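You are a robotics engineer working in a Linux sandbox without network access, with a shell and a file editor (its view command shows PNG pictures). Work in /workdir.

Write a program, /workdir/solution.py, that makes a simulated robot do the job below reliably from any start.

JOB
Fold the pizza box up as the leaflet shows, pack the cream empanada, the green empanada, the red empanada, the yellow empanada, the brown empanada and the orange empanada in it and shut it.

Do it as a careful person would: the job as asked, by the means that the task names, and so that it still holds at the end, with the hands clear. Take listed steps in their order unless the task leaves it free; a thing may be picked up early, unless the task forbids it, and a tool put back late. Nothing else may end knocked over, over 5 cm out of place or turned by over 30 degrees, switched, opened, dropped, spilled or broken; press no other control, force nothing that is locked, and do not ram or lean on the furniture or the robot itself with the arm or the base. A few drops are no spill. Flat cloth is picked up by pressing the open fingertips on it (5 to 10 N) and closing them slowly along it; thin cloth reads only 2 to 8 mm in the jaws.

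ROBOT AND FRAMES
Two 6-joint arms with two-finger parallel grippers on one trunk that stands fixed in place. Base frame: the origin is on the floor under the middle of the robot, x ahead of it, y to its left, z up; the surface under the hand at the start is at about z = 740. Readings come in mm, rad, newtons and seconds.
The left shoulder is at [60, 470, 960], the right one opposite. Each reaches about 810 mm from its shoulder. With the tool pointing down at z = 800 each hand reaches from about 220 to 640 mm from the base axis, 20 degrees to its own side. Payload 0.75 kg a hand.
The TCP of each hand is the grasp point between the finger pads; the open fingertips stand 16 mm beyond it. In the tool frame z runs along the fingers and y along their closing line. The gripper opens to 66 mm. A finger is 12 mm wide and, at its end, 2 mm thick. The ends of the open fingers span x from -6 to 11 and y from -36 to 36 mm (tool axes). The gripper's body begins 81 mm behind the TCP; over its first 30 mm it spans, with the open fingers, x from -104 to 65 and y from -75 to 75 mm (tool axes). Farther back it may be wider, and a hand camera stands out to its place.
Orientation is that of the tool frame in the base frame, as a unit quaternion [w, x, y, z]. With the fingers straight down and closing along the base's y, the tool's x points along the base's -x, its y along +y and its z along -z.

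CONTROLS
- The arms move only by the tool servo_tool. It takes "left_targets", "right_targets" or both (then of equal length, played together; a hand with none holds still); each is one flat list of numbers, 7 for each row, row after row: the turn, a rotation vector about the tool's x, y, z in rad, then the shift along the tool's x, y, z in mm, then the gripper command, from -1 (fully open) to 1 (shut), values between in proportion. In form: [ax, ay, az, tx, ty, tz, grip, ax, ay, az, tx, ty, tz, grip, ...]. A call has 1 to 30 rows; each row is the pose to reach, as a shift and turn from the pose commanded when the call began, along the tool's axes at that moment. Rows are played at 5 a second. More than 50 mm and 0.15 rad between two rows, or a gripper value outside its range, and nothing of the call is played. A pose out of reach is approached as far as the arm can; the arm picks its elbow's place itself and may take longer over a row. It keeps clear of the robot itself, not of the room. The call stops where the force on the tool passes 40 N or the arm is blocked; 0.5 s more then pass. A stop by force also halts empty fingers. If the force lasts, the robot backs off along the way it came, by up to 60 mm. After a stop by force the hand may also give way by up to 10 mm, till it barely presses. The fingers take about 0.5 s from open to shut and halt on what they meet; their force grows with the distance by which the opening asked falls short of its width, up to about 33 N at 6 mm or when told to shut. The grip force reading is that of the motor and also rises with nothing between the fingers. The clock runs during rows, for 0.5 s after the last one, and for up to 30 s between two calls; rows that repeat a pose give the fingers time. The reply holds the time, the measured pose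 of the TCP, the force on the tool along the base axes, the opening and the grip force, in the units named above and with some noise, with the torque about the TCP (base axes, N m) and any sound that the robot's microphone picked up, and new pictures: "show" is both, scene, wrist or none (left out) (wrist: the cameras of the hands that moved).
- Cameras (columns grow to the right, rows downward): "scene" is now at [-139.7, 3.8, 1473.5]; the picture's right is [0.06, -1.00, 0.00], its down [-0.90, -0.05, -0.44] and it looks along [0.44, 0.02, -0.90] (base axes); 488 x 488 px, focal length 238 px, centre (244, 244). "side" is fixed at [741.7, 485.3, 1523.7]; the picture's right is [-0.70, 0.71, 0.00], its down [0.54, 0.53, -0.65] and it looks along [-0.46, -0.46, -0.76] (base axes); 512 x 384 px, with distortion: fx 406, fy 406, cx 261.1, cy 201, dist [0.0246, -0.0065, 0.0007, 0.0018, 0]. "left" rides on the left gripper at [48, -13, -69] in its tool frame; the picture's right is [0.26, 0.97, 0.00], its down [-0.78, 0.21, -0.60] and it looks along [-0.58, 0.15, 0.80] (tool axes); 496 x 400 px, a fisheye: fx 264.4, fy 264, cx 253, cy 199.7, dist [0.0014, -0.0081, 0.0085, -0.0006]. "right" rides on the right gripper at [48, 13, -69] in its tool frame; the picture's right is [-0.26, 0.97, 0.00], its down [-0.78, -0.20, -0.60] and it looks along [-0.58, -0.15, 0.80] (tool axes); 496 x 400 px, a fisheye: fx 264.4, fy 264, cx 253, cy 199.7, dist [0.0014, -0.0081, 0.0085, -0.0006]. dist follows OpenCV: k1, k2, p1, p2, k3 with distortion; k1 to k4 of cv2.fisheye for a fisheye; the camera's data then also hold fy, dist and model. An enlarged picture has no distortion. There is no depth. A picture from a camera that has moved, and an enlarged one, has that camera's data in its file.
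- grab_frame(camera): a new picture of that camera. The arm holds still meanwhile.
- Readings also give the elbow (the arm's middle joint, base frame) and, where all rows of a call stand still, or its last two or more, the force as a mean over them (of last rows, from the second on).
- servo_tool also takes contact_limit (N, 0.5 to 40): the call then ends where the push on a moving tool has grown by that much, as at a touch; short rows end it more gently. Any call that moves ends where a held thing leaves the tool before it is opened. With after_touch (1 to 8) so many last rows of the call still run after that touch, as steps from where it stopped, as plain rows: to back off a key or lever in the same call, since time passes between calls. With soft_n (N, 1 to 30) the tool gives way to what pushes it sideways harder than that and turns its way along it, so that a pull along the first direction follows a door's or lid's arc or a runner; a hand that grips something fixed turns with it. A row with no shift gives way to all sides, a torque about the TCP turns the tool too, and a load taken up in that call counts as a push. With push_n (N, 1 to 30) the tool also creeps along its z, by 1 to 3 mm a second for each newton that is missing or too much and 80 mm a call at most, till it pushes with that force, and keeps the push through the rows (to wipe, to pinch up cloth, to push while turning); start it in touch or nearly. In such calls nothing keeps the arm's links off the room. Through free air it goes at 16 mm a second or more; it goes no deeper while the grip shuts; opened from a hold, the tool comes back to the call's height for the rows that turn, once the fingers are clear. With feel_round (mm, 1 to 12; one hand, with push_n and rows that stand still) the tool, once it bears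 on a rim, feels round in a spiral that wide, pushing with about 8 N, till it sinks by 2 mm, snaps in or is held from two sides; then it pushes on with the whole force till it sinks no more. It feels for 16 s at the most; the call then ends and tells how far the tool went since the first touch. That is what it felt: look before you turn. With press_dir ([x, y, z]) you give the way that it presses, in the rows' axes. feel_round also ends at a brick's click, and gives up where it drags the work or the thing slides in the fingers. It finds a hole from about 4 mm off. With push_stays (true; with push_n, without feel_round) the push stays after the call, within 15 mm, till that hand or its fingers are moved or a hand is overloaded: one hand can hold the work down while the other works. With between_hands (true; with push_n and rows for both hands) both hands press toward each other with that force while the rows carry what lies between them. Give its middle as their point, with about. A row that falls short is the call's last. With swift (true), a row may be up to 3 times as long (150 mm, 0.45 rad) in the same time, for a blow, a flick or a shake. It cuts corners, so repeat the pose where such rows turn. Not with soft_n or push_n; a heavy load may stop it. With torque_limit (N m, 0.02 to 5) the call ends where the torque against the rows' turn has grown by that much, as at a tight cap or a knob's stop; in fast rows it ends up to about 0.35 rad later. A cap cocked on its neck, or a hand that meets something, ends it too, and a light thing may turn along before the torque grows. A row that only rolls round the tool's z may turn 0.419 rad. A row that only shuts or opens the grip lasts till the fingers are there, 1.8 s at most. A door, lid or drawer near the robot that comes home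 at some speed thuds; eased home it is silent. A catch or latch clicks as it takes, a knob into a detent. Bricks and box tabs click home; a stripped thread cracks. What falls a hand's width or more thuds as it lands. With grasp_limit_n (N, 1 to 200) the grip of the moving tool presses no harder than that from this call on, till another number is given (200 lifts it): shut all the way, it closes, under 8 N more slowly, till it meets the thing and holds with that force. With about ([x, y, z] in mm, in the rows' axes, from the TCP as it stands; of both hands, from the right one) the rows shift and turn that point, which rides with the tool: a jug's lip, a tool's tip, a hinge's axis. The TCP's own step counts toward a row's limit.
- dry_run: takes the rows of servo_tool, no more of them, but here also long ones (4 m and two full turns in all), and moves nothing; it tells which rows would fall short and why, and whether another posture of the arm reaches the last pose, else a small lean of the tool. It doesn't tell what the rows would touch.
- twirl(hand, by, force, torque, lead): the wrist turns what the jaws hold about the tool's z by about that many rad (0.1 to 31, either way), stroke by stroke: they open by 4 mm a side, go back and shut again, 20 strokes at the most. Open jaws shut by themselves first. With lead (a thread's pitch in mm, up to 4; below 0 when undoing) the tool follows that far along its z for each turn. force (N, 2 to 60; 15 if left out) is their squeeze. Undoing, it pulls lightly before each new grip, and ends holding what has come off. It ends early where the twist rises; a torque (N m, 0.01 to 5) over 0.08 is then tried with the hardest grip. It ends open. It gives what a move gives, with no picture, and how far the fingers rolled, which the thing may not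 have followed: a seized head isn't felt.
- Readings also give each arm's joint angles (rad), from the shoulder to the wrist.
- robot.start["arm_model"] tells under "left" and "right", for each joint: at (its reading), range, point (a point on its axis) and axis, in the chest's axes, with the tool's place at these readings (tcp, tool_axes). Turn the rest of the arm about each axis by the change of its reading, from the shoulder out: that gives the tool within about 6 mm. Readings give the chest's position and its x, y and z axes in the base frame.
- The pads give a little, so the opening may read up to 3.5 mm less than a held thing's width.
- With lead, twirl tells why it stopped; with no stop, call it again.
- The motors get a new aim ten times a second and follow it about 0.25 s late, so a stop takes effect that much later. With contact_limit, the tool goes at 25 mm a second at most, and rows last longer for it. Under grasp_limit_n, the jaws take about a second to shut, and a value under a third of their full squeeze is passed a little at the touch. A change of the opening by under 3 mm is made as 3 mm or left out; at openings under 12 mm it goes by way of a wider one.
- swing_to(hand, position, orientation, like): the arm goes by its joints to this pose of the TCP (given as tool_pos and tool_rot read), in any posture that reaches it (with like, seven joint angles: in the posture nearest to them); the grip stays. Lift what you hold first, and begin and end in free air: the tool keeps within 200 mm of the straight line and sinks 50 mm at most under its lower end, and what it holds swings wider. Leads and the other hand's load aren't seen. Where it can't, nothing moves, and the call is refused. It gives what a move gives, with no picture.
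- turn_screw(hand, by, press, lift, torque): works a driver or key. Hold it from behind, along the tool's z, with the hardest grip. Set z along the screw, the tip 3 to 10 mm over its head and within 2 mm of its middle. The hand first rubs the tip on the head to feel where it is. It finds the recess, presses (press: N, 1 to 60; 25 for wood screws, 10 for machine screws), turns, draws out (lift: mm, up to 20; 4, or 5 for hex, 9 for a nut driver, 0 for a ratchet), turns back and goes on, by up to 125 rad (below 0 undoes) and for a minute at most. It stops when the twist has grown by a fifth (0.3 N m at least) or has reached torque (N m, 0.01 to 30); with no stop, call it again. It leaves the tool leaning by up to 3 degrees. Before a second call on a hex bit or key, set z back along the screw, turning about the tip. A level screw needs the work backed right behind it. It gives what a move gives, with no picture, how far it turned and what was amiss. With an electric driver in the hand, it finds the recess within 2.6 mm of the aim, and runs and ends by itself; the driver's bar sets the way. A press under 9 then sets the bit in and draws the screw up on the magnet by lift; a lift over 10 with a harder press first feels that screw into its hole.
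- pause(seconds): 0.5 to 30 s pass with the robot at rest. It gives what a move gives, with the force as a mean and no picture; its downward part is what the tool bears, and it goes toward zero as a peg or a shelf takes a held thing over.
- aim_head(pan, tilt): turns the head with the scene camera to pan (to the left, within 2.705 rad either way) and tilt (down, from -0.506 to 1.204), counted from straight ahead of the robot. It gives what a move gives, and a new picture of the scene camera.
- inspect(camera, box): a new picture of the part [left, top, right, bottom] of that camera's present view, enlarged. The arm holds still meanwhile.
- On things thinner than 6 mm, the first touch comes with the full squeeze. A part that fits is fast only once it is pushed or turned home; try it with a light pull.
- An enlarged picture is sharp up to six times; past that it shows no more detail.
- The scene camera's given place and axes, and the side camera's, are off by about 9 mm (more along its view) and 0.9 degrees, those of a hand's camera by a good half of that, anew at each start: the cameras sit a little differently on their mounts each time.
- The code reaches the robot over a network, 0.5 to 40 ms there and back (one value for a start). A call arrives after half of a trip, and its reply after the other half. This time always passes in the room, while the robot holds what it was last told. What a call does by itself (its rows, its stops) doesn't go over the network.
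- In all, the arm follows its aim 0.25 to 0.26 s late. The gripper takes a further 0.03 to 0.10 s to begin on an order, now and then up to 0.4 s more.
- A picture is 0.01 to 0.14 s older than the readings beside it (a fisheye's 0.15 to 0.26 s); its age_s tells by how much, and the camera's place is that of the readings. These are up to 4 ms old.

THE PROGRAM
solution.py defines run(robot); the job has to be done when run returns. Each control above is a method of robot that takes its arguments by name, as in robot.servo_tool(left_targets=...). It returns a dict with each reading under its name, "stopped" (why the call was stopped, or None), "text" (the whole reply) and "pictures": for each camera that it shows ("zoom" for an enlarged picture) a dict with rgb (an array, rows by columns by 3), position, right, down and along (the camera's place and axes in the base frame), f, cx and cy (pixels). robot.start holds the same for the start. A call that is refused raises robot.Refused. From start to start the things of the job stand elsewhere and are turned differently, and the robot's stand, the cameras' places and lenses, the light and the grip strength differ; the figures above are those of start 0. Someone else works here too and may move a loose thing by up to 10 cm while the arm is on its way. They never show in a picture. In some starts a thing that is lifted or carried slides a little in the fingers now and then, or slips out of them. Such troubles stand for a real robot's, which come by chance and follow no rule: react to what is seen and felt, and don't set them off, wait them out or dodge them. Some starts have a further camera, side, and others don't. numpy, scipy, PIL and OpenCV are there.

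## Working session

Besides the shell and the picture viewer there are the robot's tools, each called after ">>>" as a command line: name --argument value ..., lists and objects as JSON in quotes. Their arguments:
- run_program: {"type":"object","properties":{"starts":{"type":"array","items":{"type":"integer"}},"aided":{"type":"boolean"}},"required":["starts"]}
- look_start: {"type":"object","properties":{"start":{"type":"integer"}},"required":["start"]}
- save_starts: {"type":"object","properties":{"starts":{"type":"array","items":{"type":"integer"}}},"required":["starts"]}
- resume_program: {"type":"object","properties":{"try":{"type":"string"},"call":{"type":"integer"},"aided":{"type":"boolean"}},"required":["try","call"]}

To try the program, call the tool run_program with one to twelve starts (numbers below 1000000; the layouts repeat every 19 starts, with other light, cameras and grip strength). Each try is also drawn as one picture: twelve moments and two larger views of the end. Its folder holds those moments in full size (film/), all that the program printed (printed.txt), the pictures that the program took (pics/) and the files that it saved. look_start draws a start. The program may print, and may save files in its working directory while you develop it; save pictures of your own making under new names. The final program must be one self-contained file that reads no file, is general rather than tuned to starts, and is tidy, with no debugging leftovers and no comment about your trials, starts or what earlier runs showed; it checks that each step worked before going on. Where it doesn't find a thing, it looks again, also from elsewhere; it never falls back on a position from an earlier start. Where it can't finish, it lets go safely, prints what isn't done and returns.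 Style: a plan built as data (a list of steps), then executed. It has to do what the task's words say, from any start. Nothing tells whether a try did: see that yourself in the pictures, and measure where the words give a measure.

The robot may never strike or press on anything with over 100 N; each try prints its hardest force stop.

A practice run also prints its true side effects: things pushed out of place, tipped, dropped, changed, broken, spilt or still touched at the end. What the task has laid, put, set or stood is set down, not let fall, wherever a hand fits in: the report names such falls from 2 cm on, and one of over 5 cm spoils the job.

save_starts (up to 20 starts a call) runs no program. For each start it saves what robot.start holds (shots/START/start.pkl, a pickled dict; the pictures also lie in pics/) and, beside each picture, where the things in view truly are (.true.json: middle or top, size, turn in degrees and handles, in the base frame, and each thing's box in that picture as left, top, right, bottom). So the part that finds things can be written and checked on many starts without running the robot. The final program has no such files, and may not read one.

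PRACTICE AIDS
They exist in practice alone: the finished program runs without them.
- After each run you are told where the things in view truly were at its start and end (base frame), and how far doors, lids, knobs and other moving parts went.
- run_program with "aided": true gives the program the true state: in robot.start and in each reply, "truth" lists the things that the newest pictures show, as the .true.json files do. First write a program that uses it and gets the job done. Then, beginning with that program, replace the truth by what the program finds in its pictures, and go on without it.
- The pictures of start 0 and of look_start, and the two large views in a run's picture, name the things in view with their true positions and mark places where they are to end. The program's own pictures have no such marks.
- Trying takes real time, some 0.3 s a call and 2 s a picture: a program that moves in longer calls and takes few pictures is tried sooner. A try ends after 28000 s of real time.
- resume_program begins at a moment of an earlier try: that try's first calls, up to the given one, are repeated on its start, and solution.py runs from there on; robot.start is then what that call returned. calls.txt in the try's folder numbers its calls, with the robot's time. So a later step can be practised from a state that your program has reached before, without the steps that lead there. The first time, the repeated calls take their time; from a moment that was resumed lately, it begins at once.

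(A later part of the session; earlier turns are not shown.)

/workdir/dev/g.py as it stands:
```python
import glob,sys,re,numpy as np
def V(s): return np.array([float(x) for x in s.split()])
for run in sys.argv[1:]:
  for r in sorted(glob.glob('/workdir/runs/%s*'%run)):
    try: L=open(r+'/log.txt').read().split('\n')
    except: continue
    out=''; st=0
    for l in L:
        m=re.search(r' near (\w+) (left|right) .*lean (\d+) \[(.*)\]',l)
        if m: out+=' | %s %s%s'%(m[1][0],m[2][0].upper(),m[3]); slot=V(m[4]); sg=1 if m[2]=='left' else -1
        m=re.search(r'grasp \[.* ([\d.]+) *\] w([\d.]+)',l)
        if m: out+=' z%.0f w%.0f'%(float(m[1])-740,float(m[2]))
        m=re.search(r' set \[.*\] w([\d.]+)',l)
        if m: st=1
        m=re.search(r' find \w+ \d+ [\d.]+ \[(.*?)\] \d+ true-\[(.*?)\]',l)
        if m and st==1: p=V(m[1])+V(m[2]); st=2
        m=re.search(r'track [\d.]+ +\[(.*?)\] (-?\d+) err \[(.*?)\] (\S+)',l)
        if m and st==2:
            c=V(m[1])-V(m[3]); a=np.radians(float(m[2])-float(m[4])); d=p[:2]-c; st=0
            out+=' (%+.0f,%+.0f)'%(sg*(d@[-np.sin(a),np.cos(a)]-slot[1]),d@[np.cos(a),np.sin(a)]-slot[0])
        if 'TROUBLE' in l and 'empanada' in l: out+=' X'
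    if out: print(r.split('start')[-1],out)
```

>>> run_program --starts '[95,96,97,98,99,101,103,104,105,108,109,112]' --aided true

```text
start 95: the program ran to its end; ended at 1699 s after 1149 calls; force stops 2, the hardest at 45 N; side effects: none; picture: runs/152_start95/film.png
truly, at the start (base frame, mm): pizza box middle [362.0, -110.0, 741.0], turned 172.0 degrees; empanada middle [316.0, 323.0, 754.0], turned -170.0 degrees; pizza box inside top [362.0, -112.0, 743.0], turned 172.0 degrees; empanada middle [414.0, 334.0, 754.0], turned -180.0 degrees; empanada middle [324.0, 246.0, 754.0], turned -177.0 degrees; empanada middle [422.0, 256.0, 754.0], turned -167.0 degrees; empanada middle [332.0, 168.0, 754.0], turned -169.0 degrees; empanada middle [430.0, 178.0, 754.0], turned -178.0 degrees; pizza box front wall middle [380.0, 19.0, 741.0], turned to -0.0 degrees (shut 90.0, open 0.0); pizza box wall top middle [384.0, 47.0, 741.0], turned to 0.0 degrees (shut 90.0, open 0.0); pizza box inner wall middle [388.0, 73.0, 741.0], turned to 0.0 degrees (shut 90.0, open 0.0); pizza box right front ear middle [256.0, 39.0, 741.0], turned to -0.0 degrees (shut 90.0, open 0.0); pizza box right side middle [238.0, -92.0, 741.0], turned to 0.0 degrees (shut 90.0, open 0.0); pizza box left front ear middle [505.0, 3.0, 741.0], turned to -0.0 degrees (shut 90.0, open 0.0); baking sheet middle [373.0, 252.0, 744.0], turned -174.0 degrees; pizza box left side middle [486.0, -128.0, 741.0], turned to 0.0 degrees (shut 90.0, open 0.0)
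truly, at the end (base frame, mm): pizza box middle [368.0, -41.0, 741.0], turned 179.0 degrees; empanada middle [422.0, -89.0, 753.0], turned 87.0 degrees; pizza box inside top [368.0, -43.0, 743.0], turned 179.0 degrees; empanada middle [318.0, -85.0, 753.0], turned 87.0 degrees; empanada middle [367.0, -82.0, 753.0], turned -90.0 degrees; empanada middle [419.0, 3.0, 753.0], turned -91.0 degrees; empanada middle [368.0, 2.0, 753.0], turned -92.0 degrees; empanada middle [318.0, 4.0, 753.0], turned -92.0 degrees; baking sheet middle [370.0, 260.0, 744.0], turned -177.0 degrees; right succulent trough middle [485.0, 685.0, 798.0], turned -90.0 degrees; pizza box wall top middle [370.0, 62.0, 790.0], turned to 86.7 degrees (shut 90.0, open 0.0); pizza box front wall middle [370.0, 66.0, 766.0], turned to 89.4 degrees (shut 90.0, open 0.0); pizza box right front ear middle [298.0, 64.0, 765.0], turned to 89.6 degrees (shut 90.0, open 0.0); pizza box inner wall middle [370.0, 59.0, 766.0], turned to 92.5 degrees (shut 90.0, open 0.0); pizza box lid flap middle [370.0, 54.0, 763.0], turned to 85.3 degrees (shut 90.0, open 0.0); pizza box left front ear middle [442.0, 61.0, 765.0], turned to 89.6 degrees (shut 90.0, open 0.0)
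truly, parts that move: pizza box front wall turns from 90 (shut) to 0 (open) degrees: -0 at the start, -7.9 to 91.5 on the way, 89.4 at the end; pizza box wall top turns from 90 (shut) to 0 (open) degrees: 0 at the start, -0.3 to 88 on the way, 86.7 at the end; pizza box inner wall turns from 90 (shut) to 0 (open) degrees: 0 at the start, 0 to 128.9 on the way, 92.5 at the end; pizza box right front ear turns from 90 (shut) to 0 (open) degrees: -0 at the start, -48.5 to 148.1 on the way, 89.6 at the end; pizza box right side turns from 90 (shut) to 0 (open) degrees: 0 at the start, -0.1 to 153.8 on the way, 91.6 at the end; pizza box left front ear turns from 90 (shut) to 0 (open) degrees: -0 at the start, -75.1 to 138.9 on the way, 89.6 at the end; pizza box left side turns from 90 (shut) to 0 (open) degrees: 0 at the start, -0.1 to 159.9 on the way, 91 at the end; pizza box back wall turns from 90 (shut) to 0 (open) degrees: -0 at the start, -9.3 to 90.6 on the way, 87.5 at the end
0 troubles

start 96: the program ran to its end; ended at 1464 s after 1011 calls; force stops 0; side effects: none; picture: runs/152_start96/film.png
truly, at the start (base frame, mm): pizza box middle [412.0, -269.0, 741.0], turned 144.0 degrees; empanada middle [527.0, 206.0, 754.0], turned 76.0 degrees; pizza box inside top [411.0, -270.0, 743.0], turned 144.0 degrees; empanada middle [495.0, 112.0, 754.0], turned 66.0 degrees; empanada middle [453.0, 230.0, 754.0], turned 69.0 degrees; empanada middle [421.0, 136.0, 754.0], turned 79.0 degrees; empanada middle [378.0, 255.0, 754.0], turned 77.0 degrees; empanada middle [347.0, 161.0, 754.0], turned 68.0 degrees; pizza box right front ear middle [390.0, -88.0, 741.0], turned to 0.0 degrees (shut 90.0, open 0.0); pizza box right side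 middle [311.0, -194.0, 741.0], turned to 0.0 degrees (shut 90.0, open 0.0); pizza box front wall middle [490.0, -163.0, 741.0], turned to -0.0 degrees (shut 90.0, open 0.0); pizza box wall top middle [506.0, -141.0, 741.0], turned to -0.0 degrees (shut 90.0, open 0.0); pizza box inner wall middle [522.0, -119.0, 741.0], turned to 0.0 degrees (shut 90.0, open 0.0); baking sheet middle [438.0, 183.0, 744.0], turned 72.0 degrees; pizza box right back ear middle [234.0, -299.0, 741.0], turned to 0.0 degrees (shut 90.0, open 0.0); pizza box back wall middle [335.0, -374.0, 741.0], turned to -0.0 degrees (shut 90.0, open 0.0)
truly, at the end (base frame, mm): pizza box middle [350.0, -65.0, 741.0], turned -178.0 degrees; empanada middle [406.0, -108.0, 753.0], turned 93.0 degrees; pizza box inside top [350.0, -67.0, 743.0], turned -178.0 degrees; empanada middle [299.0, -114.0, 753.0], turned 93.0 degrees; empanada middle [350.0, -110.0, 753.0], turned -89.0 degrees; empanada middle [397.0, -21.0, 753.0], turned 95.0 degrees; empanada middle [348.0, -25.0, 753.0], turned 93.0 degrees; empanada middle [300.0, -24.0, 753.0], turned 92.0 degrees; baking sheet middle [439.0, 183.0, 744.0], turned 72.0 degrees; right succulent trough middle [585.0, 635.0, 798.0], turned -90.0 degrees; pizza box wall top middle [347.0, 39.0, 790.0], turned to 80.4 degrees (shut 90.0, open 0.0); pizza box front wall middle [347.0, 42.0, 766.0], turned to 89.5 degrees (shut 90.0, open 0.0); pizza box inner wall middle [347.0, 35.0, 767.0], turned to 98.6 degrees (shut 90.0, open 0.0); pizza box right front ear middle [274.0, 36.0, 766.0], turned to 89.6 degrees (shut 90.0, open 0.0)
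truly, parts that move: pizza box right front ear turns from 90 (shut) to 0 (open) degrees: 0 at the start, -29.1 to 147.8 on the way, 89.6 at the end; pizza box right side turns from 90 (shut) to 0 (open) degrees: 0 at the start, -0.1 to 148.3 on the way, 89.6 at the end; pizza box front wall turns from 90 (shut) to 0 (open) degrees: -0 at the start, -7.8 to 90.6 on the way, 89.5 at the end; pizza box wall top turns from 90 (shut) to 0 (open) degrees: -0 at the start, -0.1 to 82.7 on the way, 80.4 at the end; pizza box inner wall turns from 90 (shut) to 0 (open) degrees: 0 at the start, 0 to 136.2 on the way, 98.6 at the end; pizza box right back ear turns from 90 (shut) to 0 (open) degrees: 0 at the start, -29.1 to 172 on the way, 89.4 at the end; pizza box back wall turns from 90 (shut) to 0 (open) degrees: -0 at the start, -7.2 to 90.6 on the way, 87.5 at the end; pizza box left front ear turns from 90 (shut) to 0 (open) degrees: -0 at the start, -36.2 to 133.3 on the way, 89.6 at the end
0 troubles

start 97: the program ran to its end; ended at 1714 s after 1162 calls; force stops 2, the hardest at 40 N; side effects: none; picture: runs/152_start97/film.png
truly, at the start (base frame, mm): pizza box middle [469.0, -434.0, 741.0], turned -177.0 degrees; empanada middle [375.0, 42.0, 754.0], turned -64.0 degrees; pizza box inside top [469.0, -436.0, 743.0], turned -177.0 degrees; empanada middle [338.0, 133.0, 754.0], turned -74.0 degrees; empanada middle [447.0, 71.0, 754.0], turned -71.0 degrees; empanada middle [411.0, 162.0, 754.0], turned -61.0 degrees; empanada middle [520.0, 100.0, 754.0], turned -63.0 degrees; empanada middle [483.0, 191.0, 754.0], turned -72.0 degrees; baking sheet middle [428.0, 116.0, 744.0], turned -68.0 degrees; pizza box right front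 ear middle [335.0, -309.0, 741.0], turned to -0.0 degrees (shut 90.0, open 0.0); pizza box wall top middle [459.0, -276.0, 741.0], turned to 0.0 degrees (shut 90.0, open 0.0); pizza box inner wall middle [458.0, -249.0, 741.0], turned to 0.0 degrees (shut 90.0, open 0.0); pizza box front wall middle [461.0, -304.0, 741.0], turned to -0.0 degrees (shut 90.0, open 0.0); pizza box right side middle [343.0, -442.0, 741.0], turned to 0.0 degrees (shut 90.0, open 0.0); pizza box left front ear middle [586.0, -295.0, 741.0], turned to -0.0 degrees (shut 90.0, open 0.0); pizza box left side middle [594.0, -427.0, 741.0], turned to 0.0 degrees (shut 90.0, open 0.0)
truly, at the end (base frame, mm): pizza box middle [341.0, -139.0, 741.0], turned -177.0 degrees; empanada middle [396.0, -181.0, 753.0], turned -85.0 degrees; pizza box inside top [341.0, -141.0, 743.0], turned -177.0 degrees; empanada middle [297.0, -177.0, 753.0], turned -75.0 degrees; empanada middle [345.0, -175.0, 753.0], turned -72.0 degrees; empanada middle [392.0, -95.0, 753.0], turned -90.0 degrees; empanada middle [340.0, -99.0, 753.0], turned -88.0 degrees; empanada middle [290.0, -105.0, 753.0], turned -90.0 degrees; right succulent trough middle [535.0, 485.0, 798.0], turned -90.0 degrees; baking sheet middle [428.0, 120.0, 744.0], turned -70.0 degrees
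truly, parts that move: pizza box right front ear turns from 90 (shut) to 0 (open) degrees: -0 at the start, -20.5 to 145.2 on the way, 89.6 at the end; pizza box wall top turns from 90 (shut) to 0 (open) degrees: 0 at the start, -0.3 to 85.5 on the way, 84.6 at the end; pizza box inner wall turns from 90 (shut) to 0 (open) degrees: 0 at the start, 0 to 127.6 on the way, 94.5 at the end; pizza box front wall turns from 90 (shut) to 0 (open) degrees: -0 at the start, -7.5 to 90.7 on the way, 89.4 at the end; pizza box right side turns from 90 (shut) to 0 (open) degrees: 0 at the start, -0.1 to 143.1 on the way, 89.6 at the end; pizza box left front ear turns from 90 (shut) to 0 (open) degrees: -0 at the start, -21.9 to 140.6 on the way, 89.6 at the end; pizza box left side turns from 90 (shut) to 0 (open) degrees: 0 at the start, -0.1 to 144.9 on the way, 89.6 at the end; pizza box right back ear turns from 90 (shut) to 0 (open) degrees: 0 at the start, -19.4 to 172 on the way, 89.4 at the end
0 troubles

start 98: the program ran to its end; ended at 1465 s after 974 calls; force stops 0; side effects: none; picture: runs/152_start98/film.png
truly, at the start (base frame, mm): pizza box middle [418.0, -178.0, 742.0], turned -171.0 degrees; empanada middle [518.0, 296.0, 754.0], turned -158.0 degrees; pizza box inside top [419.0, -180.0, 743.0], turned -171.0 degrees; empanada middle [612.0, 326.0, 754.0], turned -168.0 degrees; empanada middle [542.0, 222.0, 754.0], turned -165.0 degrees; empanada middle [636.0, 252.0, 754.0], turned -155.0 degrees; empanada middle [566.0, 147.0, 754.0], turned -157.0 degrees; empanada middle [659.0, 178.0, 754.0], turned -166.0 degrees; baking sheet middle [588.0, 238.0, 744.0], turned -162.0 degrees; pizza box right front ear middle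 [274.0, -66.0, 742.0], turned to -0.0 degrees (shut 90.0, open 0.0); pizza box inner wall middle [390.0, 5.0, 742.0], turned to 0.0 degrees (shut 90.0, open 0.0); pizza box front wall middle [399.0, -49.0, 742.0], turned to -0.0 degrees (shut 90.0, open 0.0); pizza box right side middle [294.0, -197.0, 742.0], turned to -0.0 degrees (shut 90.0, open 0.0); pizza box wall top middle [395.0, -22.0, 742.0], turned to 0.0 degrees (shut 90.0, open 0.0); pizza box left front ear middle [522.0, -28.0, 742.0], turned to -0.0 degrees (shut 90.0, open 0.0); pizza box right back ear middle [314.0, -326.0, 742.0], turned to -0.0 degrees (shut 90.0, open 0.0)
truly, at the end (base frame, mm): pizza box middle [377.0, -47.0, 741.0], turned -172.0 degrees; empanada middle [518.0, 296.0, 754.0], turned -158.0 degrees; pizza box inside top [377.0, -49.0, 743.0], turned -172.0 degrees; empanada middle [612.0, 326.0, 754.0], turned -168.0 degrees; empanada middle [542.0, 222.0, 754.0], turned -165.0 degrees; empanada middle [636.0, 252.0, 754.0], turned -155.0 degrees; empanada middle [566.0, 147.0, 754.0], turned -157.0 degrees; empanada middle [659.0, 178.0, 754.0], turned -166.0 degrees; pizza box lid flap middle [429.0, -402.0, 817.0], turned to 52.7 degrees (shut 90.0, open 0.0); pizza box right lid wing middle [317.0, -310.0, 796.0], turned to 88.8 degrees (shut 90.0, open 0.0); baking sheet middle [588.0, 238.0, 744.0], turned -162.0 degrees; pizza box wall top middle [362.0, 55.0, 790.0], turned to 82.1 degrees (shut 90.0, open 0.0); pizza box lid middle [413.0, -296.0, 777.0], turned to -2.7 degrees (shut 90.0, open 0.0); pizza box front wall middle [361.0, 59.0, 766.0], turned to 89.5 degrees (shut 90.0, open 0.0); pizza box left front ear middle [434.0, 66.0, 766.0], turned to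 89.6 degrees (shut 90.0, open 0.0); pizza box inner wall middle [362.0, 52.0, 767.0], turned to 97.0 degrees (shut 90.0, open 0.0)
truly, parts that move: pizza box right front ear turns from 90 (shut) to 0 (open) degrees: -0 at the start, -20.2 to 150.2 on the way, 89.6 at the end; pizza box inner wall turns from 90 (shut) to 0 (open) degrees: 0 at the start, 0 to 136.7 on the way, 97 at the end; pizza box front wall turns from 90 (shut) to 0 (open) degrees: -0 at the start, -10.1 to 91.6 on the way, 89.5 at the end; pizza box right side turns from 90 (shut) to 0 (open) degrees: -0 at the start, -0.1 to 143.1 on the way, 91.4 at the end; pizza box wall top turns from 90 (shut) to 0 (open) degrees: 0 at the start, -0.1 to 83 on the way, 82.1 at the end; pizza box left front ear turns from 90 (shut) to 0 (open) degrees: -0 at the start, -32.2 to 132.5 on the way, 89.6 at the end; pizza box right back ear turns from 90 (shut) to 0 (open) degrees: -0 at the start, -18.3 to 172 on the way, 91 at the end; pizza box right lid wing turns from 90 (shut) to 0 (open) degrees: 0 at the start, 0 to 151.2 on the way, 88.8 at the end
Stopped, because the cream empanada is not where it was. Not done: pack the cream empanada
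5 troubles

start 99: the program ran to its end; ended at 1523 s after 1037 calls; force stops 1, the hardest at 42 N; side effects: none; picture: runs/152_start99/film.png
truly, at the start (base frame, mm): pizza box middle [359.0, -200.0, 741.0], turned 179.0 degrees; empanada middle [427.0, 194.0, 754.0], turned -91.0 degrees; pizza box inside top [359.0, -201.0, 743.0], turned 179.0 degrees; empanada middle [436.0, 292.0, 754.0], turned -101.0 degrees; empanada middle [505.0, 187.0, 754.0], turned -98.0 degrees; empanada middle [514.0, 285.0, 754.0], turned -88.0 degrees; empanada middle [582.0, 179.0, 754.0], turned -90.0 degrees; empanada middle [592.0, 278.0, 754.0], turned -99.0 degrees; pizza box wall top middle [360.0, -42.0, 741.0], turned to 0.0 degrees (shut 90.0, open 0.0); pizza box front wall middle [360.0, -69.0, 741.0], turned to -0.0 degrees (shut 90.0, open 0.0); pizza box inner wall middle [360.0, -15.0, 741.0], turned to 0.0 degrees (shut 90.0, open 0.0); pizza box right front ear middle [234.0, -66.0, 741.0], turned to -0.0 degrees (shut 90.0, open 0.0); pizza box left front ear middle [485.0, -69.0, 741.0], turned to -0.0 degrees (shut 90.0, open 0.0); pizza box right side middle [233.0, -199.0, 741.0], turned to 0.0 degrees (shut 90.0, open 0.0); pizza box left side middle [484.0, -201.0, 741.0], turned to 0.0 degrees (shut 90.0, open 0.0); baking sheet middle [508.0, 236.0, 744.0], turned -95.0 degrees
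truly, at the end (base frame, mm): pizza box middle [363.0, -53.0, 741.0], turned -176.0 degrees; empanada middle [420.0, -93.0, 753.0], turned -85.0 degrees; pizza box inside top [364.0, -55.0, 743.0], turned -176.0 degrees; empanada middle [317.0, -96.0, 753.0], turned 95.0 degrees; empanada middle [367.0, -95.0, 753.0], turned 94.0 degrees; empanada middle [414.0, -7.0, 753.0], turned 94.0 degrees; empanada middle [361.0, -15.0, 753.0], turned -83.0 degrees; empanada middle [308.0, -6.0, 753.0], turned -84.0 degrees; baking sheet middle [509.0, 235.0, 744.0], turned -95.0 degrees; pizza box wall top middle [357.0, 50.0, 790.0], turned to 83.3 degrees (shut 90.0, open 0.0); pizza box front wall middle [356.0, 54.0, 766.0], turned to 89.4 degrees (shut 90.0, open 0.0); pizza box inner wall middle [357.0, 47.0, 767.0], turned to 95.9 degrees (shut 90.0, open 0.0); pizza box right front ear middle [284.0, 45.0, 766.0], turned to 89.6 degrees (shut 90.0, open 0.0); pizza box left front ear middle [429.0, 55.0, 766.0], turned to 89.6 degrees (shut 90.0, open 0.0); pizza box lid flap middle [357.0, 42.0, 763.0], turned to 85.2 degrees (shut 90.0, open 0.0)
truly, parts that move: pizza box wall top turns from 90 (shut) to 0 (open) degrees: 0 at the start, 0 to 83.8 on the way, 83.3 at the end; pizza box front wall turns from 90 (shut) to 0 (open) degrees: -0 at the start, -8.9 to 91 on the way, 89.4 at the end; pizza box inner wall turns from 90 (shut) to 0 (open) degrees: 0 at the start, 0 to 128.8 on the way, 95.9 at the end; pizza box right front ear turns from 90 (shut) to 0 (open) degrees: -0 at the start, -23 to 143.1 on the way, 89.6 at the end; pizza box left front ear turns from 90 (shut) to 0 (open) degrees: -0 at the start, -30.7 to 137.7 on the way, 89.6 at the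 end; pizza box right side turns from 90 (shut) to 0 (open) degrees: 0 at the start, -0.1 to 145.5 on the way, 89.6 at the end; pizza box left side turns from 90 (shut) to 0 (open) degrees: 0 at the start, -0.1 to 149 on the way, 89.6 at the end; pizza box lid flap turns from 90 (shut) to 0 (open) degrees: 0 at the start, 0 to 122 on the way, 85.2 at the end
0 troubles

start 101: the program ran to its end; ended at 1709 s after 1171 calls; force stops 3, the hardest at 40 N; side effects: none; picture: runs/152_start101/film.png
truly, at the start (base frame, mm): pizza box middle [321.0, -353.0, 741.0], turned -152.0 degrees; empanada middle [517.0, 99.0, 754.0], turned 46.0 degrees; pizza box inside top [322.0, -355.0, 743.0], turned -152.0 degrees; empanada middle [444.0, 34.0, 754.0], turned 36.0 degrees; empanada middle [466.0, 158.0, 754.0], turned 39.0 degrees; empanada middle [392.0, 92.0, 754.0], turned 49.0 degrees; empanada middle [414.0, 216.0, 754.0], turned 47.0 degrees; empanada middle [340.0, 150.0, 754.0], turned 38.0 degrees; pizza box left side middle [432.0, -294.0, 741.0], turned to 0.0 degrees (shut 90.0, open 0.0); baking sheet middle [430.0, 124.0, 744.0], turned 42.0 degrees; pizza box left front ear middle [369.0, -177.0, 741.0], turned to -0.0 degrees (shut 90.0, open 0.0); pizza box left back ear middle [494.0, -409.0, 741.0], turned to 0.0 degrees (shut 90.0, open 0.0); pizza box leaflet middle [690.0, -284.0, 873.0], turned -81.0 degrees; pizza box front wall middle [260.0, -238.0, 741.0], turned to -0.0 degrees (shut 90.0, open 0.0); pizza box back wall middle [383.0, -469.0, 741.0], turned to -0.0 degrees (shut 90.0, open 0.0); pizza box wall top middle [247.0, -214.0, 741.0], turned to 0.0 degrees (shut 90.0, open 0.0)
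truly, at the end (base frame, mm): pizza box middle [322.0, -155.0, 741.0], turned -173.0 degrees; empanada middle [373.0, -192.0, 753.0], turned -82.0 degrees; pizza box inside top [322.0, -156.0, 743.0], turned -173.0 degrees; empanada middle [274.0, -205.0, 753.0], turned 94.0 degrees; empanada middle [326.0, -192.0, 753.0], turned 98.0 degrees; empanada middle [372.0, -105.0, 753.0], turned -83.0 degrees; empanada middle [318.0, -109.0, 753.0], turned 96.0 degrees; empanada middle [268.0, -119.0, 753.0], turned 97.0 degrees; right succulent trough middle [485.0, 535.0, 798.0], turned -90.0 degrees; baking sheet middle [430.0, 124.0, 744.0], turned 42.0 degrees
truly, parts that move: pizza box left side turns from 90 (shut) to 0 (open) degrees: 0 at the start, -0.1 to 145.3 on the way, 89.6 at the end; pizza box left front ear turns from 90 (shut) to 0 (open) degrees: -0 at the start, -25.2 to 134.5 on the way, 89.6 at the end; pizza box left back ear turns from 90 (shut) to 0 (open) degrees: 0 at the start, -25.9 to 169.9 on the way, 89.6 at the end; pizza box front wall turns from 90 (shut) to 0 (open) degrees: -0 at the start, -5.5 to 90.6 on the way, 89.5 at the end; pizza box back wall turns from 90 (shut) to 0 (open) degrees: -0 at the start, -6.2 to 90.6 on the way, 87.5 at the end; pizza box wall top turns from 90 (shut) to 0 (open) degrees: 0 at the start, 0 to 82.2 on the way, 81.4 at the end; pizza box right lid wing turns from 90 (shut) to 0 (open) degrees: 0 at the start, 0 to 160.3 on the way, 93.2 at the end; pizza box right back ear turns from 90 (shut) to 0 (open) degrees: 0 at the start, -70 to 172 on the way, 89.6 at the end
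1 troubles

start 103: the program ran to its end; ended at 1794 s after 1213 calls; force stops 0; side effects: none; picture: runs/152_start103/film.png
truly, at the start (base frame, mm): pizza box middle [410.0, -341.0, 742.0], turned 173.0 degrees; empanada middle [356.0, 41.0, 756.0], turned -160.0 degrees; pizza box inside top [410.0, -343.0, 743.0], turned 173.0 degrees; empanada middle [451.0, 69.0, 755.0], turned -170.0 degrees; empanada middle [378.0, -34.0, 756.0], turned -167.0 degrees; empanada middle [473.0, -6.0, 756.0], turned -157.0 degrees; empanada middle [400.0, -109.0, 757.0], turned -159.0 degrees; empanada middle [494.0, -81.0, 757.0], turned -168.0 degrees; pizza box right side middle [285.0, -326.0, 742.0], turned to 0.0 degrees (shut 90.0, open 0.0); pizza box right front ear middle [301.0, -195.0, 742.0], turned to -0.0 degrees (shut 90.0, open 0.0); pizza box front wall middle [426.0, -211.0, 742.0], turned to 0.0 degrees (shut 90.0, open 0.0); pizza box wall top middle [429.0, -184.0, 742.0], turned to -0.0 degrees (shut 90.0, open 0.0); baking sheet middle [425.0, -19.0, 746.0], turned -164.0 degrees; pizza box inner wall middle [432.0, -157.0, 742.0], turned to -0.0 degrees (shut 90.0, open 0.0); pizza box right back ear middle [270.0, -456.0, 741.0], turned to 0.0 degrees (shut 90.0, open 0.0); pizza box back wall middle [395.0, -471.0, 742.0], turned to 0.0 degrees (shut 90.0, open 0.0)
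truly, at the end (base frame, mm): pizza box middle [336.0, -237.0, 741.0], turned 180.0 degrees; empanada middle [379.0, -278.0, 753.0], turned -88.0 degrees; pizza box inside top [336.0, -239.0, 743.0], turned 180.0 degrees; empanada middle [454.0, 110.0, 754.0], turned -170.0 degrees; empanada middle [382.0, 5.0, 754.0], turned -166.0 degrees; empanada middle [476.0, 34.0, 754.0], turned -156.0 degrees; empanada middle [405.0, -70.0, 754.0], turned -158.0 degrees; empanada middle [498.0, -41.0, 754.0], turned -167.0 degrees; pizza box lid flap middle [335.0, -586.0, 842.0], turned to 57.7 degrees (shut 90.0, open 0.0); pizza box right lid wing middle [242.0, -482.0, 808.0], turned to 102.7 degrees (shut 90.0, open 0.0); pizza box lid middle [335.0, -486.0, 789.0], turned to 2.8 degrees (shut 90.0, open 0.0); pizza box left lid wing middle [431.0, -483.0, 808.0], turned to 91.9 degrees (shut 90.0, open 0.0); right succulent trough middle [585.0, 485.0, 798.0], turned -90.0 degrees; pizza box back wall middle [335.0, -367.0, 748.0], turned to 16.7 degrees (shut 90.0, open 0.0); pizza box right back ear middle [260.0, -339.0, 766.0], turned to 93.4 degrees (shut 90.0, open 0.0); pizza box left back ear middle [409.0, -343.0, 765.0], turned to 86.2 degrees (shut 90.0, open 0.0)
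truly, parts that move: pizza box right side turns from 90 (shut) to 0 (open) degrees: 0 at the start, -0.1 to 152.3 on the way, 89.1 at the end; pizza box right front ear turns from 90 (shut) to 0 (open) degrees: -0 at the start, -43.7 to 132 on the way, 89.6 at the end; pizza box front wall turns from 90 (shut) to 0 (open) degrees: 0 at the start, -7.6 to 90.6 on the way, 89.4 at the end; pizza box wall top turns from 90 (shut) to 0 (open) degrees: -0 at the start, -0.2 to 90.1 on the way, 86.1 at the end; pizza box inner wall turns from 90 (shut) to 0 (open) degrees: -0 at the start, -0.1 to 129.9 on the way, 93 at the end; pizza box right back ear turns from 90 (shut) to 0 (open) degrees: 0 at the start, -43.8 to 172 on the way, 93.4 at the end; pizza box back wall turns from 90 (shut) to 0 (open) degrees: 0 at the start, -8.2 to 54 on the way, 16.7 at the end; pizza box left side turns from 90 (shut) to 0 (open) degrees: -0 at the start, -0.1 to 158.6 on the way, 91.5 at the end
Stopped, because the green empanada is not where it was. Not done: pack the green empanada
6 troubles

start 104: the program ran to its end; ended at 1675 s after 1162 calls; force stops 0; side effects: none; picture: runs/152_start104/film.png
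truly, at the start (base frame, mm): pizza box middle [360.0, -299.0, 741.0], turned -151.0 degrees; empanada middle [499.0, 275.0, 754.0], turned 100.0 degrees; pizza box inside top [361.0, -300.0, 743.0], turned -151.0 degrees; empanada middle [509.0, 177.0, 754.0], turned 90.0 degrees; empanada middle [421.0, 267.0, 754.0], turned 93.0 degrees; empanada middle [431.0, 168.0, 754.0], turned 103.0 degrees; empanada middle [344.0, 258.0, 754.0], turned 101.0 degrees; empanada middle [354.0, 160.0, 754.0], turned 92.0 degrees; baking sheet middle [428.0, 218.0, 744.0], turned 96.0 degrees; pizza box inner wall middle [269.0, -137.0, 741.0], turned to 0.0 degrees (shut 90.0, open 0.0); pizza box wall top middle [283.0, -161.0, 741.0], turned to 0.0 degrees (shut 90.0, open 0.0); pizza box front wall middle [296.0, -185.0, 741.0], turned to -0.0 degrees (shut 90.0, open 0.0); pizza box left front ear middle [405.0, -122.0, 741.0], turned to -0.0 degrees (shut 90.0, open 0.0); pizza box right front ear middle [186.0, -245.0, 741.0], turned to -0.0 degrees (shut 90.0, open 0.0); pizza box left side middle [470.0, -237.0, 741.0], turned to 0.0 degrees (shut 90.0, open 0.0); pizza box right side middle [251.0, -360.0, 741.0], turned to 0.0 degrees (shut 90.0, open 0.0)
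truly, at the end (base frame, mm): pizza box middle [367.0, -44.0, 741.0], turned -179.0 degrees; empanada middle [424.0, -90.0, 753.0], turned 91.0 degrees; pizza box inside top [367.0, -46.0, 743.0], turned -179.0 degrees; empanada middle [319.0, -89.0, 753.0], turned 92.0 degrees; empanada middle [369.0, -88.0, 753.0], turned 89.0 degrees; empanada middle [420.0, -5.0, 753.0], turned 93.0 degrees; empanada middle [365.0, -2.0, 753.0], turned 91.0 degrees; empanada middle [315.0, -5.0, 753.0], turned 92.0 degrees; baking sheet middle [428.0, 218.0, 744.0], turned 96.0 degrees; right succulent trough middle [535.0, 635.0, 798.0], turned -90.0 degrees; pizza box wall top middle [364.0, 59.0, 790.0], turned to 84.6 degrees (shut 90.0, open 0.0); pizza box front wall middle [364.0, 63.0, 766.0], turned to 89.4 degrees (shut 90.0, open 0.0); pizza box right front ear middle [293.0, 58.0, 765.0], turned to 89.6 degrees (shut 90.0, open 0.0); pizza box inner wall middle [365.0, 56.0, 767.0], turned to 94.7 degrees (shut 90.0, open 0.0); pizza box lid flap middle [365.0, 51.0, 763.0], turned to 85.2 degrees (shut 90.0, open 0.0); pizza box left front ear middle [437.0, 61.0, 766.0], turned to 89.6 degrees (shut 90.0, open 0.0)
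truly, parts that move: pizza box inner wall turns from 90 (shut) to 0 (open) degrees: 0 at the start, 0 to 130.7 on the way, 94.7 at the end; pizza box wall top turns from 90 (shut) to 0 (open) degrees: 0 at the start, -1.5 to 84.8 on the way, 84.6 at the end; pizza box front wall turns from 90 (shut) to 0 (open) degrees: -0 at the start, -8.6 to 90.6 on the way, 89.4 at the end; pizza box left front ear turns from 90 (shut) to 0 (open) degrees: -0 at the start, -31.7 to 135.2 on the way, 89.6 at the end; pizza box right front ear turns from 90 (shut) to 0 (open) degrees: -0 at the start, -21 to 145.5 on the way, 89.6 at the end; pizza box left side turns from 90 (shut) to 0 (open) degrees: 0 at the start, -0.1 to 149.2 on the way, 89.6 at the end; pizza box right side turns from 90 (shut) to 0 (open) degrees: 0 at the start, -0.1 to 142.6 on the way, 90.8 at the end; pizza box right lid wing turns from 90 (shut) to 0 (open) degrees: 0 at the start, 0 to 152.2 on the way, 88.1 at the end
1 troubles

start 105: the program ran to its end; ended at 1767 s after 1210 calls; force stops 1, the hardest at 40 N; side effects: none; picture: runs/152_start105/film.png
truly, at the start (base frame, mm): pizza box middle [332.0, -224.0, 741.0], turned 157.0 degrees; empanada middle [414.0, 202.0, 754.0], turned -164.0 degrees; pizza box inside top [331.0, -225.0, 743.0], turned 157.0 degrees; empanada middle [510.0, 223.0, 754.0], turned -174.0 degrees; empanada middle [430.0, 126.0, 754.0], turned -171.0 degrees; empanada middle [527.0, 146.0, 754.0], turned -161.0 degrees; empanada middle [446.0, 50.0, 754.0], turned -163.0 degrees; empanada middle [542.0, 70.0, 754.0], turned -172.0 degrees; pizza box front wall middle [384.0, -104.0, 741.0], turned to -0.0 degrees (shut 90.0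, open 0.0); pizza box wall top middle [395.0, -78.0, 741.0], turned to 0.0 degrees (shut 90.0, open 0.0); pizza box left side middle [447.0, -274.0, 741.0], turned to 0.0 degrees (shut 90.0, open 0.0); pizza box left front ear middle [500.0, -152.0, 741.0], turned to -0.0 degrees (shut 90.0, open 0.0); pizza box inner wall middle [405.0, -54.0, 741.0], turned to 0.0 degrees (shut 90.0, open 0.0); pizza box right side middle [217.0, -174.0, 741.0], turned to 0.0 degrees (shut 90.0, open 0.0); pizza box right front ear middle [269.0, -52.0, 741.0], turned to -0.0 degrees (shut 90.0, open 0.0); pizza box back wall middle [280.0, -344.0, 741.0], turned to -0.0 degrees (shut 90.0, open 0.0)
truly, at the end (base frame, mm): pizza box middle [335.0, -128.0, 741.0], turned -176.0 degrees; empanada middle [391.0, -167.0, 753.0], turned 97.0 degrees; pizza box inside top [335.0, -130.0, 743.0], turned -176.0 degrees; empanada middle [289.0, -176.0, 753.0], turned 92.0 degrees; empanada middle [339.0, -169.0, 753.0], turned -96.0 degrees; empanada middle [389.0, -84.0, 753.0], turned 93.0 degrees; empanada middle [334.0, -85.0, 753.0], turned 97.0 degrees; empanada middle [287.0, -87.0, 753.0], turned 92.0 degrees; right succulent trough middle [485.0, 635.0, 798.0], turned -90.0 degrees; baking sheet middle [478.0, 140.0, 744.0], turned -168.0 degrees
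truly, parts that move: pizza box front wall turns from 90 (shut) to 0 (open) degrees: -0 at the start, -6.2 to 92.8 on the way, 89.4 at the end; pizza box wall top turns from 90 (shut) to 0 (open) degrees: 0 at the start, 0 to 87.3 on the way, 85.2 at the end; pizza box left side turns from 90 (shut) to 0 (open) degrees: 0 at the start, -0.1 to 152.6 on the way, 89.6 at the end; pizza box left front ear turns from 90 (shut) to 0 (open) degrees: -0 at the start, -49.7 to 134.5 on the way, 89.6 at the end; pizza box inner wall turns from 90 (shut) to 0 (open) degrees: 0 at the start, 0 to 137.7 on the way, 94.3 at the end; pizza box right side turns from 90 (shut) to 0 (open) degrees: 0 at the start, -0.1 to 145.1 on the way, 89.6 at the end; pizza box right front ear turns from 90 (shut) to 0 (open) degrees: -0 at the start, -25.4 to 149 on the way, 89.6 at the end; pizza box back wall turns from 90 (shut) to 0 (open) degrees: -0 at the start, -3.5 to 90.6 on the way, 87.5 at the end
1 troubles

start 108: the program ran to its end; ended at 2022 s after 1389 calls; force stops 2, the hardest at 41 N; side effects: none; picture: runs/152_start108/film.png
truly, at the start (base frame, mm): pizza box middle [342.0, -364.0, 741.0], turned 163.0 degrees; empanada middle [469.0, 148.0, 754.0], turned 176.0 degrees; pizza box inside top [342.0, -365.0, 743.0], turned 163.0 degrees; empanada middle [566.0, 135.0, 754.0], turned 166.0 degrees; empanada middle [458.0, 71.0, 754.0], turned 169.0 degrees; empanada middle [556.0, 57.0, 754.0], turned 179.0 degrees; empanada middle [447.0, -6.0, 754.0], turned 177.0 degrees; empanada middle [545.0, -20.0, 754.0], turned 168.0 degrees; pizza box front wall middle [380.0, -238.0, 741.0], turned to -0.0 degrees (shut 90.0, open 0.0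); pizza box wall top middle [388.0, -212.0, 741.0], turned to 0.0 degrees (shut 90.0, open 0.0); pizza box inner wall middle [395.0, -186.0, 741.0], turned to 0.0 degrees (shut 90.0, open 0.0); pizza box left front ear middle [500.0, -273.0, 741.0], turned to -0.0 degrees (shut 90.0, open 0.0); pizza box right front ear middle [260.0, -201.0, 741.0], turned to -0.0 degrees (shut 90.0, open 0.0); pizza box left side middle [462.0, -400.0, 741.0], turned to 0.0 degrees (shut 90.0, open 0.0); pizza box right side middle [222.0, -327.0, 741.0], turned to 0.0 degrees (shut 90.0, open 0.0); pizza box leaflet middle [618.0, -408.0, 873.0], turned -97.0 degrees
truly, at the end (base frame, mm): pizza box middle [331.0, -196.0, 741.0], turned -176.0 degrees; empanada middle [387.0, -242.0, 753.0], turned 95.0 degrees; pizza box inside top [331.0, -198.0, 743.0], turned -176.0 degrees; empanada middle [285.0, -243.0, 753.0], turned 94.0 degrees; empanada middle [335.0, -235.0, 753.0], turned 94.0 degrees; empanada middle [384.0, -152.0, 753.0], turned 96.0 degrees; empanada middle [329.0, -148.0, 753.0], turned -84.0 degrees; empanada middle [284.0, -160.0, 753.0], turned 95.0 degrees; right succulent trough middle [485.0, 535.0, 798.0], turned -90.0 degrees; pizza box right back ear middle [265.0, -305.0, 766.0], turned to 89.4 degrees (shut 90.0, open 0.0); pizza box back wall middle [339.0, -303.0, 766.0], turned to 87.5 degrees (shut 90.0, open 0.0); pizza box left back ear middle [413.0, -294.0, 765.0], turned to 89.4 degrees (shut 90.0, open 0.0)
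truly, parts that move: pizza box front wall turns from 90 (shut) to 0 (open) degrees: -0 at the start, -5.6 to 93.5 on the way, 89.5 at the end; pizza box wall top turns from 90 (shut) to 0 (open) degrees: 0 at the start, -0.3 to 84 on the way, 82.2 at the end; pizza box inner wall turns from 90 (shut) to 0 (open) degrees: 0 at the start, -0.1 to 128.4 on the way, 96.9 at the end; pizza box left front ear turns from 90 (shut) to 0 (open) degrees: -0 at the start, -27.9 to 138.6 on the way, 89.6 at the end; pizza box right front ear turns from 90 (shut) to 0 (open) degrees: -0 at the start, -41.3 to 147.6 on the way, 89.6 at the end; pizza box left side turns from 90 (shut) to 0 (open) degrees: 0 at the start, -0.1 to 146.6 on the way, 90.5 at the end; pizza box right side turns from 90 (shut) to 0 (open) degrees: 0 at the start, -0.1 to 151.7 on the way, 89.6 at the end; pizza box lid turns from 90 (shut) to 0 (open) degrees: 0 at the start, -3.8 to 94.4 on the way, 94.4 at the end
0 troubles

start 109: the program ran to its end; ended at 1876 s after 1323 calls; force stops 4, the hardest at 48 N; side effects: pz green broken; picture: runs/152_start109/film.png
truly, at the start (base frame, mm): pizza box middle [379.0, -256.0, 742.0], turned 167.0 degrees; empanada middle [325.0, 106.0, 756.0], turned -159.0 degrees; pizza box inside top [379.0, -258.0, 743.0], turned 167.0 degrees; empanada middle [419.0, 134.0, 755.0], turned -169.0 degrees; empanada middle [347.0, 31.0, 757.0], turned -166.0 degrees; empanada middle [442.0, 59.0, 756.0], turned -156.0 degrees; empanada middle [369.0, -44.0, 757.0], turned -158.0 degrees; empanada middle [464.0, -16.0, 757.0], turned -167.0 degrees; baking sheet middle [394.0, 46.0, 746.0], turned -163.0 degrees; pizza box left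 side middle [502.0, -285.0, 742.0], turned to -0.0 degrees (shut 90.0, open 0.0); pizza box back wall middle [349.0, -384.0, 742.0], turned to 0.0 degrees (shut 90.0, open 0.0); pizza box front wall middle [409.0, -129.0, 742.0], turned to 0.0 degrees (shut 90.0, open 0.0); pizza box left back ear middle [471.0, -412.0, 742.0], turned to 0.0 degrees (shut 90.0, open 0.0); pizza box inner wall middle [422.0, -76.0, 742.0], turned to -0.0 degrees (shut 90.0, open 0.0); pizza box left front ear middle [532.0, -156.0, 742.0], turned to -0.0 degrees (shut 90.0, open 0.0); pizza box right front ear middle [288.0, -99.0, 742.0], turned to -0.0 degrees (shut 90.0, open 0.0)
truly, at the end (base frame, mm): pizza box middle [333.0, -214.0, 741.0], turned -173.0 degrees; empanada middle [389.0, -251.0, 753.0], turned -81.0 degrees; pizza box inside top [333.0, -215.0, 743.0], turned -173.0 degrees; empanada middle [289.0, -249.0, 749.0], turned 90.0 degrees; empanada middle [336.0, -256.0, 753.0], turned 95.0 degrees; empanada middle [376.0, -168.0, 753.0], turned -83.0 degrees; empanada middle [328.0, -180.0, 753.0], turned 100.0 degrees; empanada middle [277.0, -179.0, 753.0], turned -82.0 degrees; right succulent trough middle [585.0, 535.0, 798.0], turned -90.0 degrees; pizza box right back ear middle [271.0, -325.0, 765.0], turned to 89.5 degrees (shut 90.0, open 0.0); pizza box back wall middle [345.0, -321.0, 766.0], turned to 87.5 degrees (shut 90.0, open 0.0); pizza box left back ear middle [419.0, -308.0, 766.0], turned to 89.4 degrees (shut 90.0, open 0.0)
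truly, parts that move: pizza box left side turns from 90 (shut) to 0 (open) degrees: -0 at the start, -0 to 146.7 on the way, 89.6 at the end; pizza box back wall turns from 90 (shut) to 0 (open) degrees: 0 at the start, -5.4 to 90.6 on the way, 87.5 at the end; pizza box front wall turns from 90 (shut) to 0 (open) degrees: 0 at the start, -1.4 to 90.6 on the way, 89.4 at the end; pizza box left back ear turns from 90 (shut) to 0 (open) degrees: 0 at the start, -25.6 to 172 on the way, 89.4 at the end; pizza box inner wall turns from 90 (shut) to 0 (open) degrees: -0 at the start, -0 to 128.5 on the way, 94.4 at the end; pizza box left front ear turns from 90 (shut) to 0 (open) degrees: -0 at the start, -24.3 to 136.6 on the way, 89.6 at the end; pizza box right front ear turns from 90 (shut) to 0 (open) degrees: -0 at the start, -61 to 146.1 on the way, 89.6 at the end; pizza box wall top turns from 90 (shut) to 0 (open) degrees: -0 at the start, -0.5 to 85.3 on the way, 84.7 at the end
1 troubles

start 112: the program ran to its end; ended at 1478 s after 988 calls; force stops 0; side effects: none; picture: runs/152_start112/film.png
truly, at the start (base frame, mm): pizza box middle [407.0, -245.0, 741.0], turned 175.0 degrees; empanada middle [455.0, 90.0, 754.0], turned -120.0 degrees; pizza box inside top [407.0, -247.0, 743.0], turned 175.0 degrees; empanada middle [510.0, 172.0, 754.0], turned -130.0 degrees; empanada middle [520.0, 47.0, 754.0], turned -127.0 degrees; empanada middle [575.0, 129.0, 754.0], turned -117.0 degrees; empanada middle [584.0, 3.0, 754.0], turned -119.0 degrees; empanada middle [639.0, 85.0, 754.0], turned -128.0 degrees; pizza box right front ear middle [294.0, -102.0, 741.0], turned to -0.0 degrees (shut 90.0, open 0.0); pizza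 box right side middle [282.0, -234.0, 741.0], turned to 0.0 degrees (shut 90.0, open 0.0); pizza box front wall middle [419.0, -115.0, 741.0], turned to -0.0 degrees (shut 90.0, open 0.0); pizza box wall top middle [421.0, -88.0, 741.0], turned to 0.0 degrees (shut 90.0, open 0.0); pizza box inner wall middle [423.0, -61.0, 741.0], turned to 0.0 degrees (shut 90.0, open 0.0); baking sheet middle [546.0, 89.0, 744.0], turned -124.0 degrees; pizza box right back ear middle [270.0, -364.0, 741.0], turned to 0.0 degrees (shut 90.0, open 0.0); pizza box left front ear middle [544.0, -125.0, 741.0], turned to -0.0 degrees (shut 90.0, open 0.0)
truly, at the end (base frame, mm): pizza box middle [331.0, -77.0, 741.0], turned -175.0 degrees; empanada middle [386.0, -113.0, 753.0], turned -85.0 degrees; pizza box inside top [331.0, -79.0, 743.0], turned -175.0 degrees; empanada middle [287.0, -127.0, 753.0], turned -86.0 degrees; empanada middle [334.0, -124.0, 753.0], turned -85.0 degrees; empanada middle [380.0, -35.0, 753.0], turned -104.0 degrees; empanada middle [325.0, -39.0, 753.0], turned -77.0 degrees; empanada middle [642.0, 89.0, 754.0], turned -127.0 degrees; pizza box lid flap middle [360.0, -431.0, 824.0], turned to 57.6 degrees (shut 90.0, open 0.0); pizza box right lid wing middle [255.0, -334.0, 799.0], turned to 91.8 degrees (shut 90.0, open 0.0); pizza box lid middle [351.0, -327.0, 780.0], turned to -2.5 degrees (shut 90.0, open 0.0); right succulent trough middle [635.0, 535.0, 798.0], turned -90.0 degrees; pizza box left lid wing middle [447.0, -318.0, 799.0], turned to 93.7 degrees (shut 90.0, open 0.0); pizza box wall top middle [322.0, 26.0, 790.0], turned to 81.5 degrees (shut 90.0, open 0.0)
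truly, parts that move: pizza box right front ear turns from 90 (shut) to 0 (open) degrees: -0 at the start, -18 to 147.1 on the way, 89.6 at the end; pizza box right side turns from 90 (shut) to 0 (open) degrees: 0 at the start, -0.1 to 143.1 on the way, 88.8 at the end; pizza box front wall turns from 90 (shut) to 0 (open) degrees: -0 at the start, -8.8 to 90.6 on the way, 89.5 at the end; pizza box wall top turns from 90 (shut) to 0 (open) degrees: 0 at the start, -0.1 to 83.1 on the way, 81.5 at the end; pizza box inner wall turns from 90 (shut) to 0 (open) degrees: 0 at the start, -0.1 to 132.9 on the way, 97.5 at the end; pizza box right back ear turns from 90 (shut) to 0 (open) degrees: 0 at the start, -16 to 172 on the way, 93.5 at the end; pizza box left front ear turns from 90 (shut) to 0 (open) degrees: -0 at the start, -26.7 to 136.8 on the way, 89.6 at the end; pizza box back wall turns from 90 (shut) to 0 (open) degrees: -0 at the start, -7 to 63.3 on the way, 16.7 at the end
Stopped, because the orange empanada is out of reach. Not done: pack the orange empanada; 
4 troubles
```

```bash
cd /workdir; python3 dev/g.py 152 | cut -c1-330; grep -a TROUBLE runs/152_*/log.txt | cut -c15-100 | uniq -c -f2; for r in 98 103; do grep -a " near .* \(left\|right\) " runs/152_start$r/log.txt | cut -c1-140 | tail -5; done;  grep -a " find " runs/152_start112/log.txt | tail -1
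```

```text
101  | c L12 z11 w34 (+1,+4) | c R0 z3 w34 (+1,-5) | g R20 z6 w34 (+3,-2) | r L20 z7 w34 (-0,+4) | r R0 z3 w34 (-3,-1) | y L20 z7 w34 (+0,+4) | b L20 z8 w34 (+2,+1) | o L20 z8 w34 (-1,+1)
103  | c R20 z4 w34 (-3,-8) | g R52 X | g R52 X | g R52 X | g R52 X
104  | c L30 z9 w35 (-5,+5) | g L10 z8 w35 (-1,+3) | r L20 z9 w35 (-2,+1) | y L0 z5 w34 (-5,+2) | b L0 X | b L0 z7 w35 (+0,-1) | o L0 z6 w35 (-2,-1)
105  | c L10 z10 w34 (+1,-0) | c R0 z4 w34 (-2,+0) | g L30 z12 w33 (-1,+4) | r R42 z10 w37 (-3,+1) | y L20 z10 w33 (+1,+5) | b L20 z8 w34 (+2,-2) | o L20 z9 w33 (+2,+4)
108  | c L30 z11 w35 (-2,+5) | c R0 z6 w35 (+8,+0) | g L30 z11 w35 (-8,+4) | g R0 z4 w34 (+1,+2) | r L30 z9 w35 (-2,+3) | r R0 z6 w35 (-2,+1) | y L30 z10 w34 (-4,+4) | b R30 z6 w35 (-5,+2) | o L52 z10 w35 (-4,+7)
109  | c R30 z11 w35 (+0,-0) | g R52 z12 w36 (-13,+3) | r R0 z8 w33 (-3,-2) | y R30 z10 w35 (+1,-5) | b R0 z8 w35 (+7,-2) | o R20 z12 w33 (+1,-2)
112  | c L30 z8 w35 (+4,+2) | g L20 z8 w33 (-3,+5) | r R42 z7 w35 (+5,-0) | y L30 z9 w38 (-2,+1) | b R52 z8 w37 (+1,-3) X X X X
95  | c L30 z14 w33 (-5,+3) | g L10 z8 w32 (-3,+1) | r L20 z10 w33 (+1,-1) | y L0 z8 w34 (+2,-2) | b L0 z8 w34 (+0,-2) | o L0 z8 w33 (+1,-1)
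96  | c L30 z7 w33 (-2,+3) | g L20 z7 w34 (-3,-2) | r L20 z7 w33 (-2,-3) | y L0 z5 w33 (+0,-4) | b L0 z6 w34 (-2,-2) | o L0 z6 w33 (+1,+1)
97  | c R10 z4 w34 (+1,-1) | g R30 z4 w34 (-9,+5) | r R30 z5 w36 (-8,+1) | y L30 z8 w35 (+0,+1) | b L20 z7 w33 (-1,+1) | o L10 z6 w34 (-5,+1)
98  | c L30 X | c L30 X | c L30 X | c L30 X
99  | c L30 z10 w34 (-2,+3) | g L10 z6 w34 (+3,+1) | r L20 z5 w34 (-1,-1) | y L0 z4 w34 (-2,+2) | b L20 z5 w34 (-6,-1) | o L0 z5 w35 (+7,-2)
      1 101/log.txt:584 TROUBLE the front wall does not stay up
      1 103/log.txt:429 TROUBLE the near side does not stay up
      1 103/log.txt:903 TROUBLE the back crease has not given
      4 103/log.txt:1172 TROUBLE the green empanada is not where it was
      1 104/log.txt:1025 TROUBLE the brown empanada is not where it was
      1 105/log.txt:596 TROUBLE the front wall does not stay up
      1 109/log.txt:755 TROUBLE the box is not where it was
      4 112/log.txt:978 TROUBLE the orange empanada is out of reach
      1 98/log.txt:372 TROUBLE the near side does not stay up
      4 98/log.txt:933 TROUBLE the cream empanada is not where it was
933 near cream left 0.38 [497. 292. 750.] 155 true-[21.  4.  4.] yaw 202 tilt 0 lean 30 [ 51. -44.   0.]
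945 near cream left 0.38 [497. 290. 750.] 150 true-[21.  6.  4.] yaw 202 tilt 0 lean 30 [ 51. -44.   0.]
957 near cream left 0.38 [497. 290. 750.] 150 true-[21.  6.  4.] yaw 202 tilt 0 lean 30 [ 51. -44.   0.]
969 near cream left 0.38 [495. 292. 750.] 145 true-[23.  4.  4.] yaw 202 tilt 0 lean 30 [ 51. -44.   0.]
1145 near cream right 0.65 [354.  81. 750.] 200 true-[5. 0. 4.] yaw 201 tilt 0 lean 20 [ 51. -44.   0.]
1172 near green right 0.47 [450. 113. 750.] 40 true-[ 4. -3.  4.] yaw 190 tilt 0 lean 52 [-51. -44.   0.]
1184 near green right 0.48 [448. 113. 750.] 40 true-[ 6. -3.  4.] yaw 190 tilt 0 lean 52 [-51. -44.   0.]
1196 near green right 0.44 [450. 113. 750.] 40 true-[ 4. -3.  4.] yaw 190 tilt 0 lean 52 [-51. -44.   0.]
1208 near green right 0.48 [450. 113. 750.] 40 true-[ 4. -3.  4.] yaw 190 tilt 0 lean 52 [-51. -44.   0.]
986 find orange 24 0.69 [638.  86. 750.] 230 true-[4. 3. 4.] yaw 233 tilt 0
```

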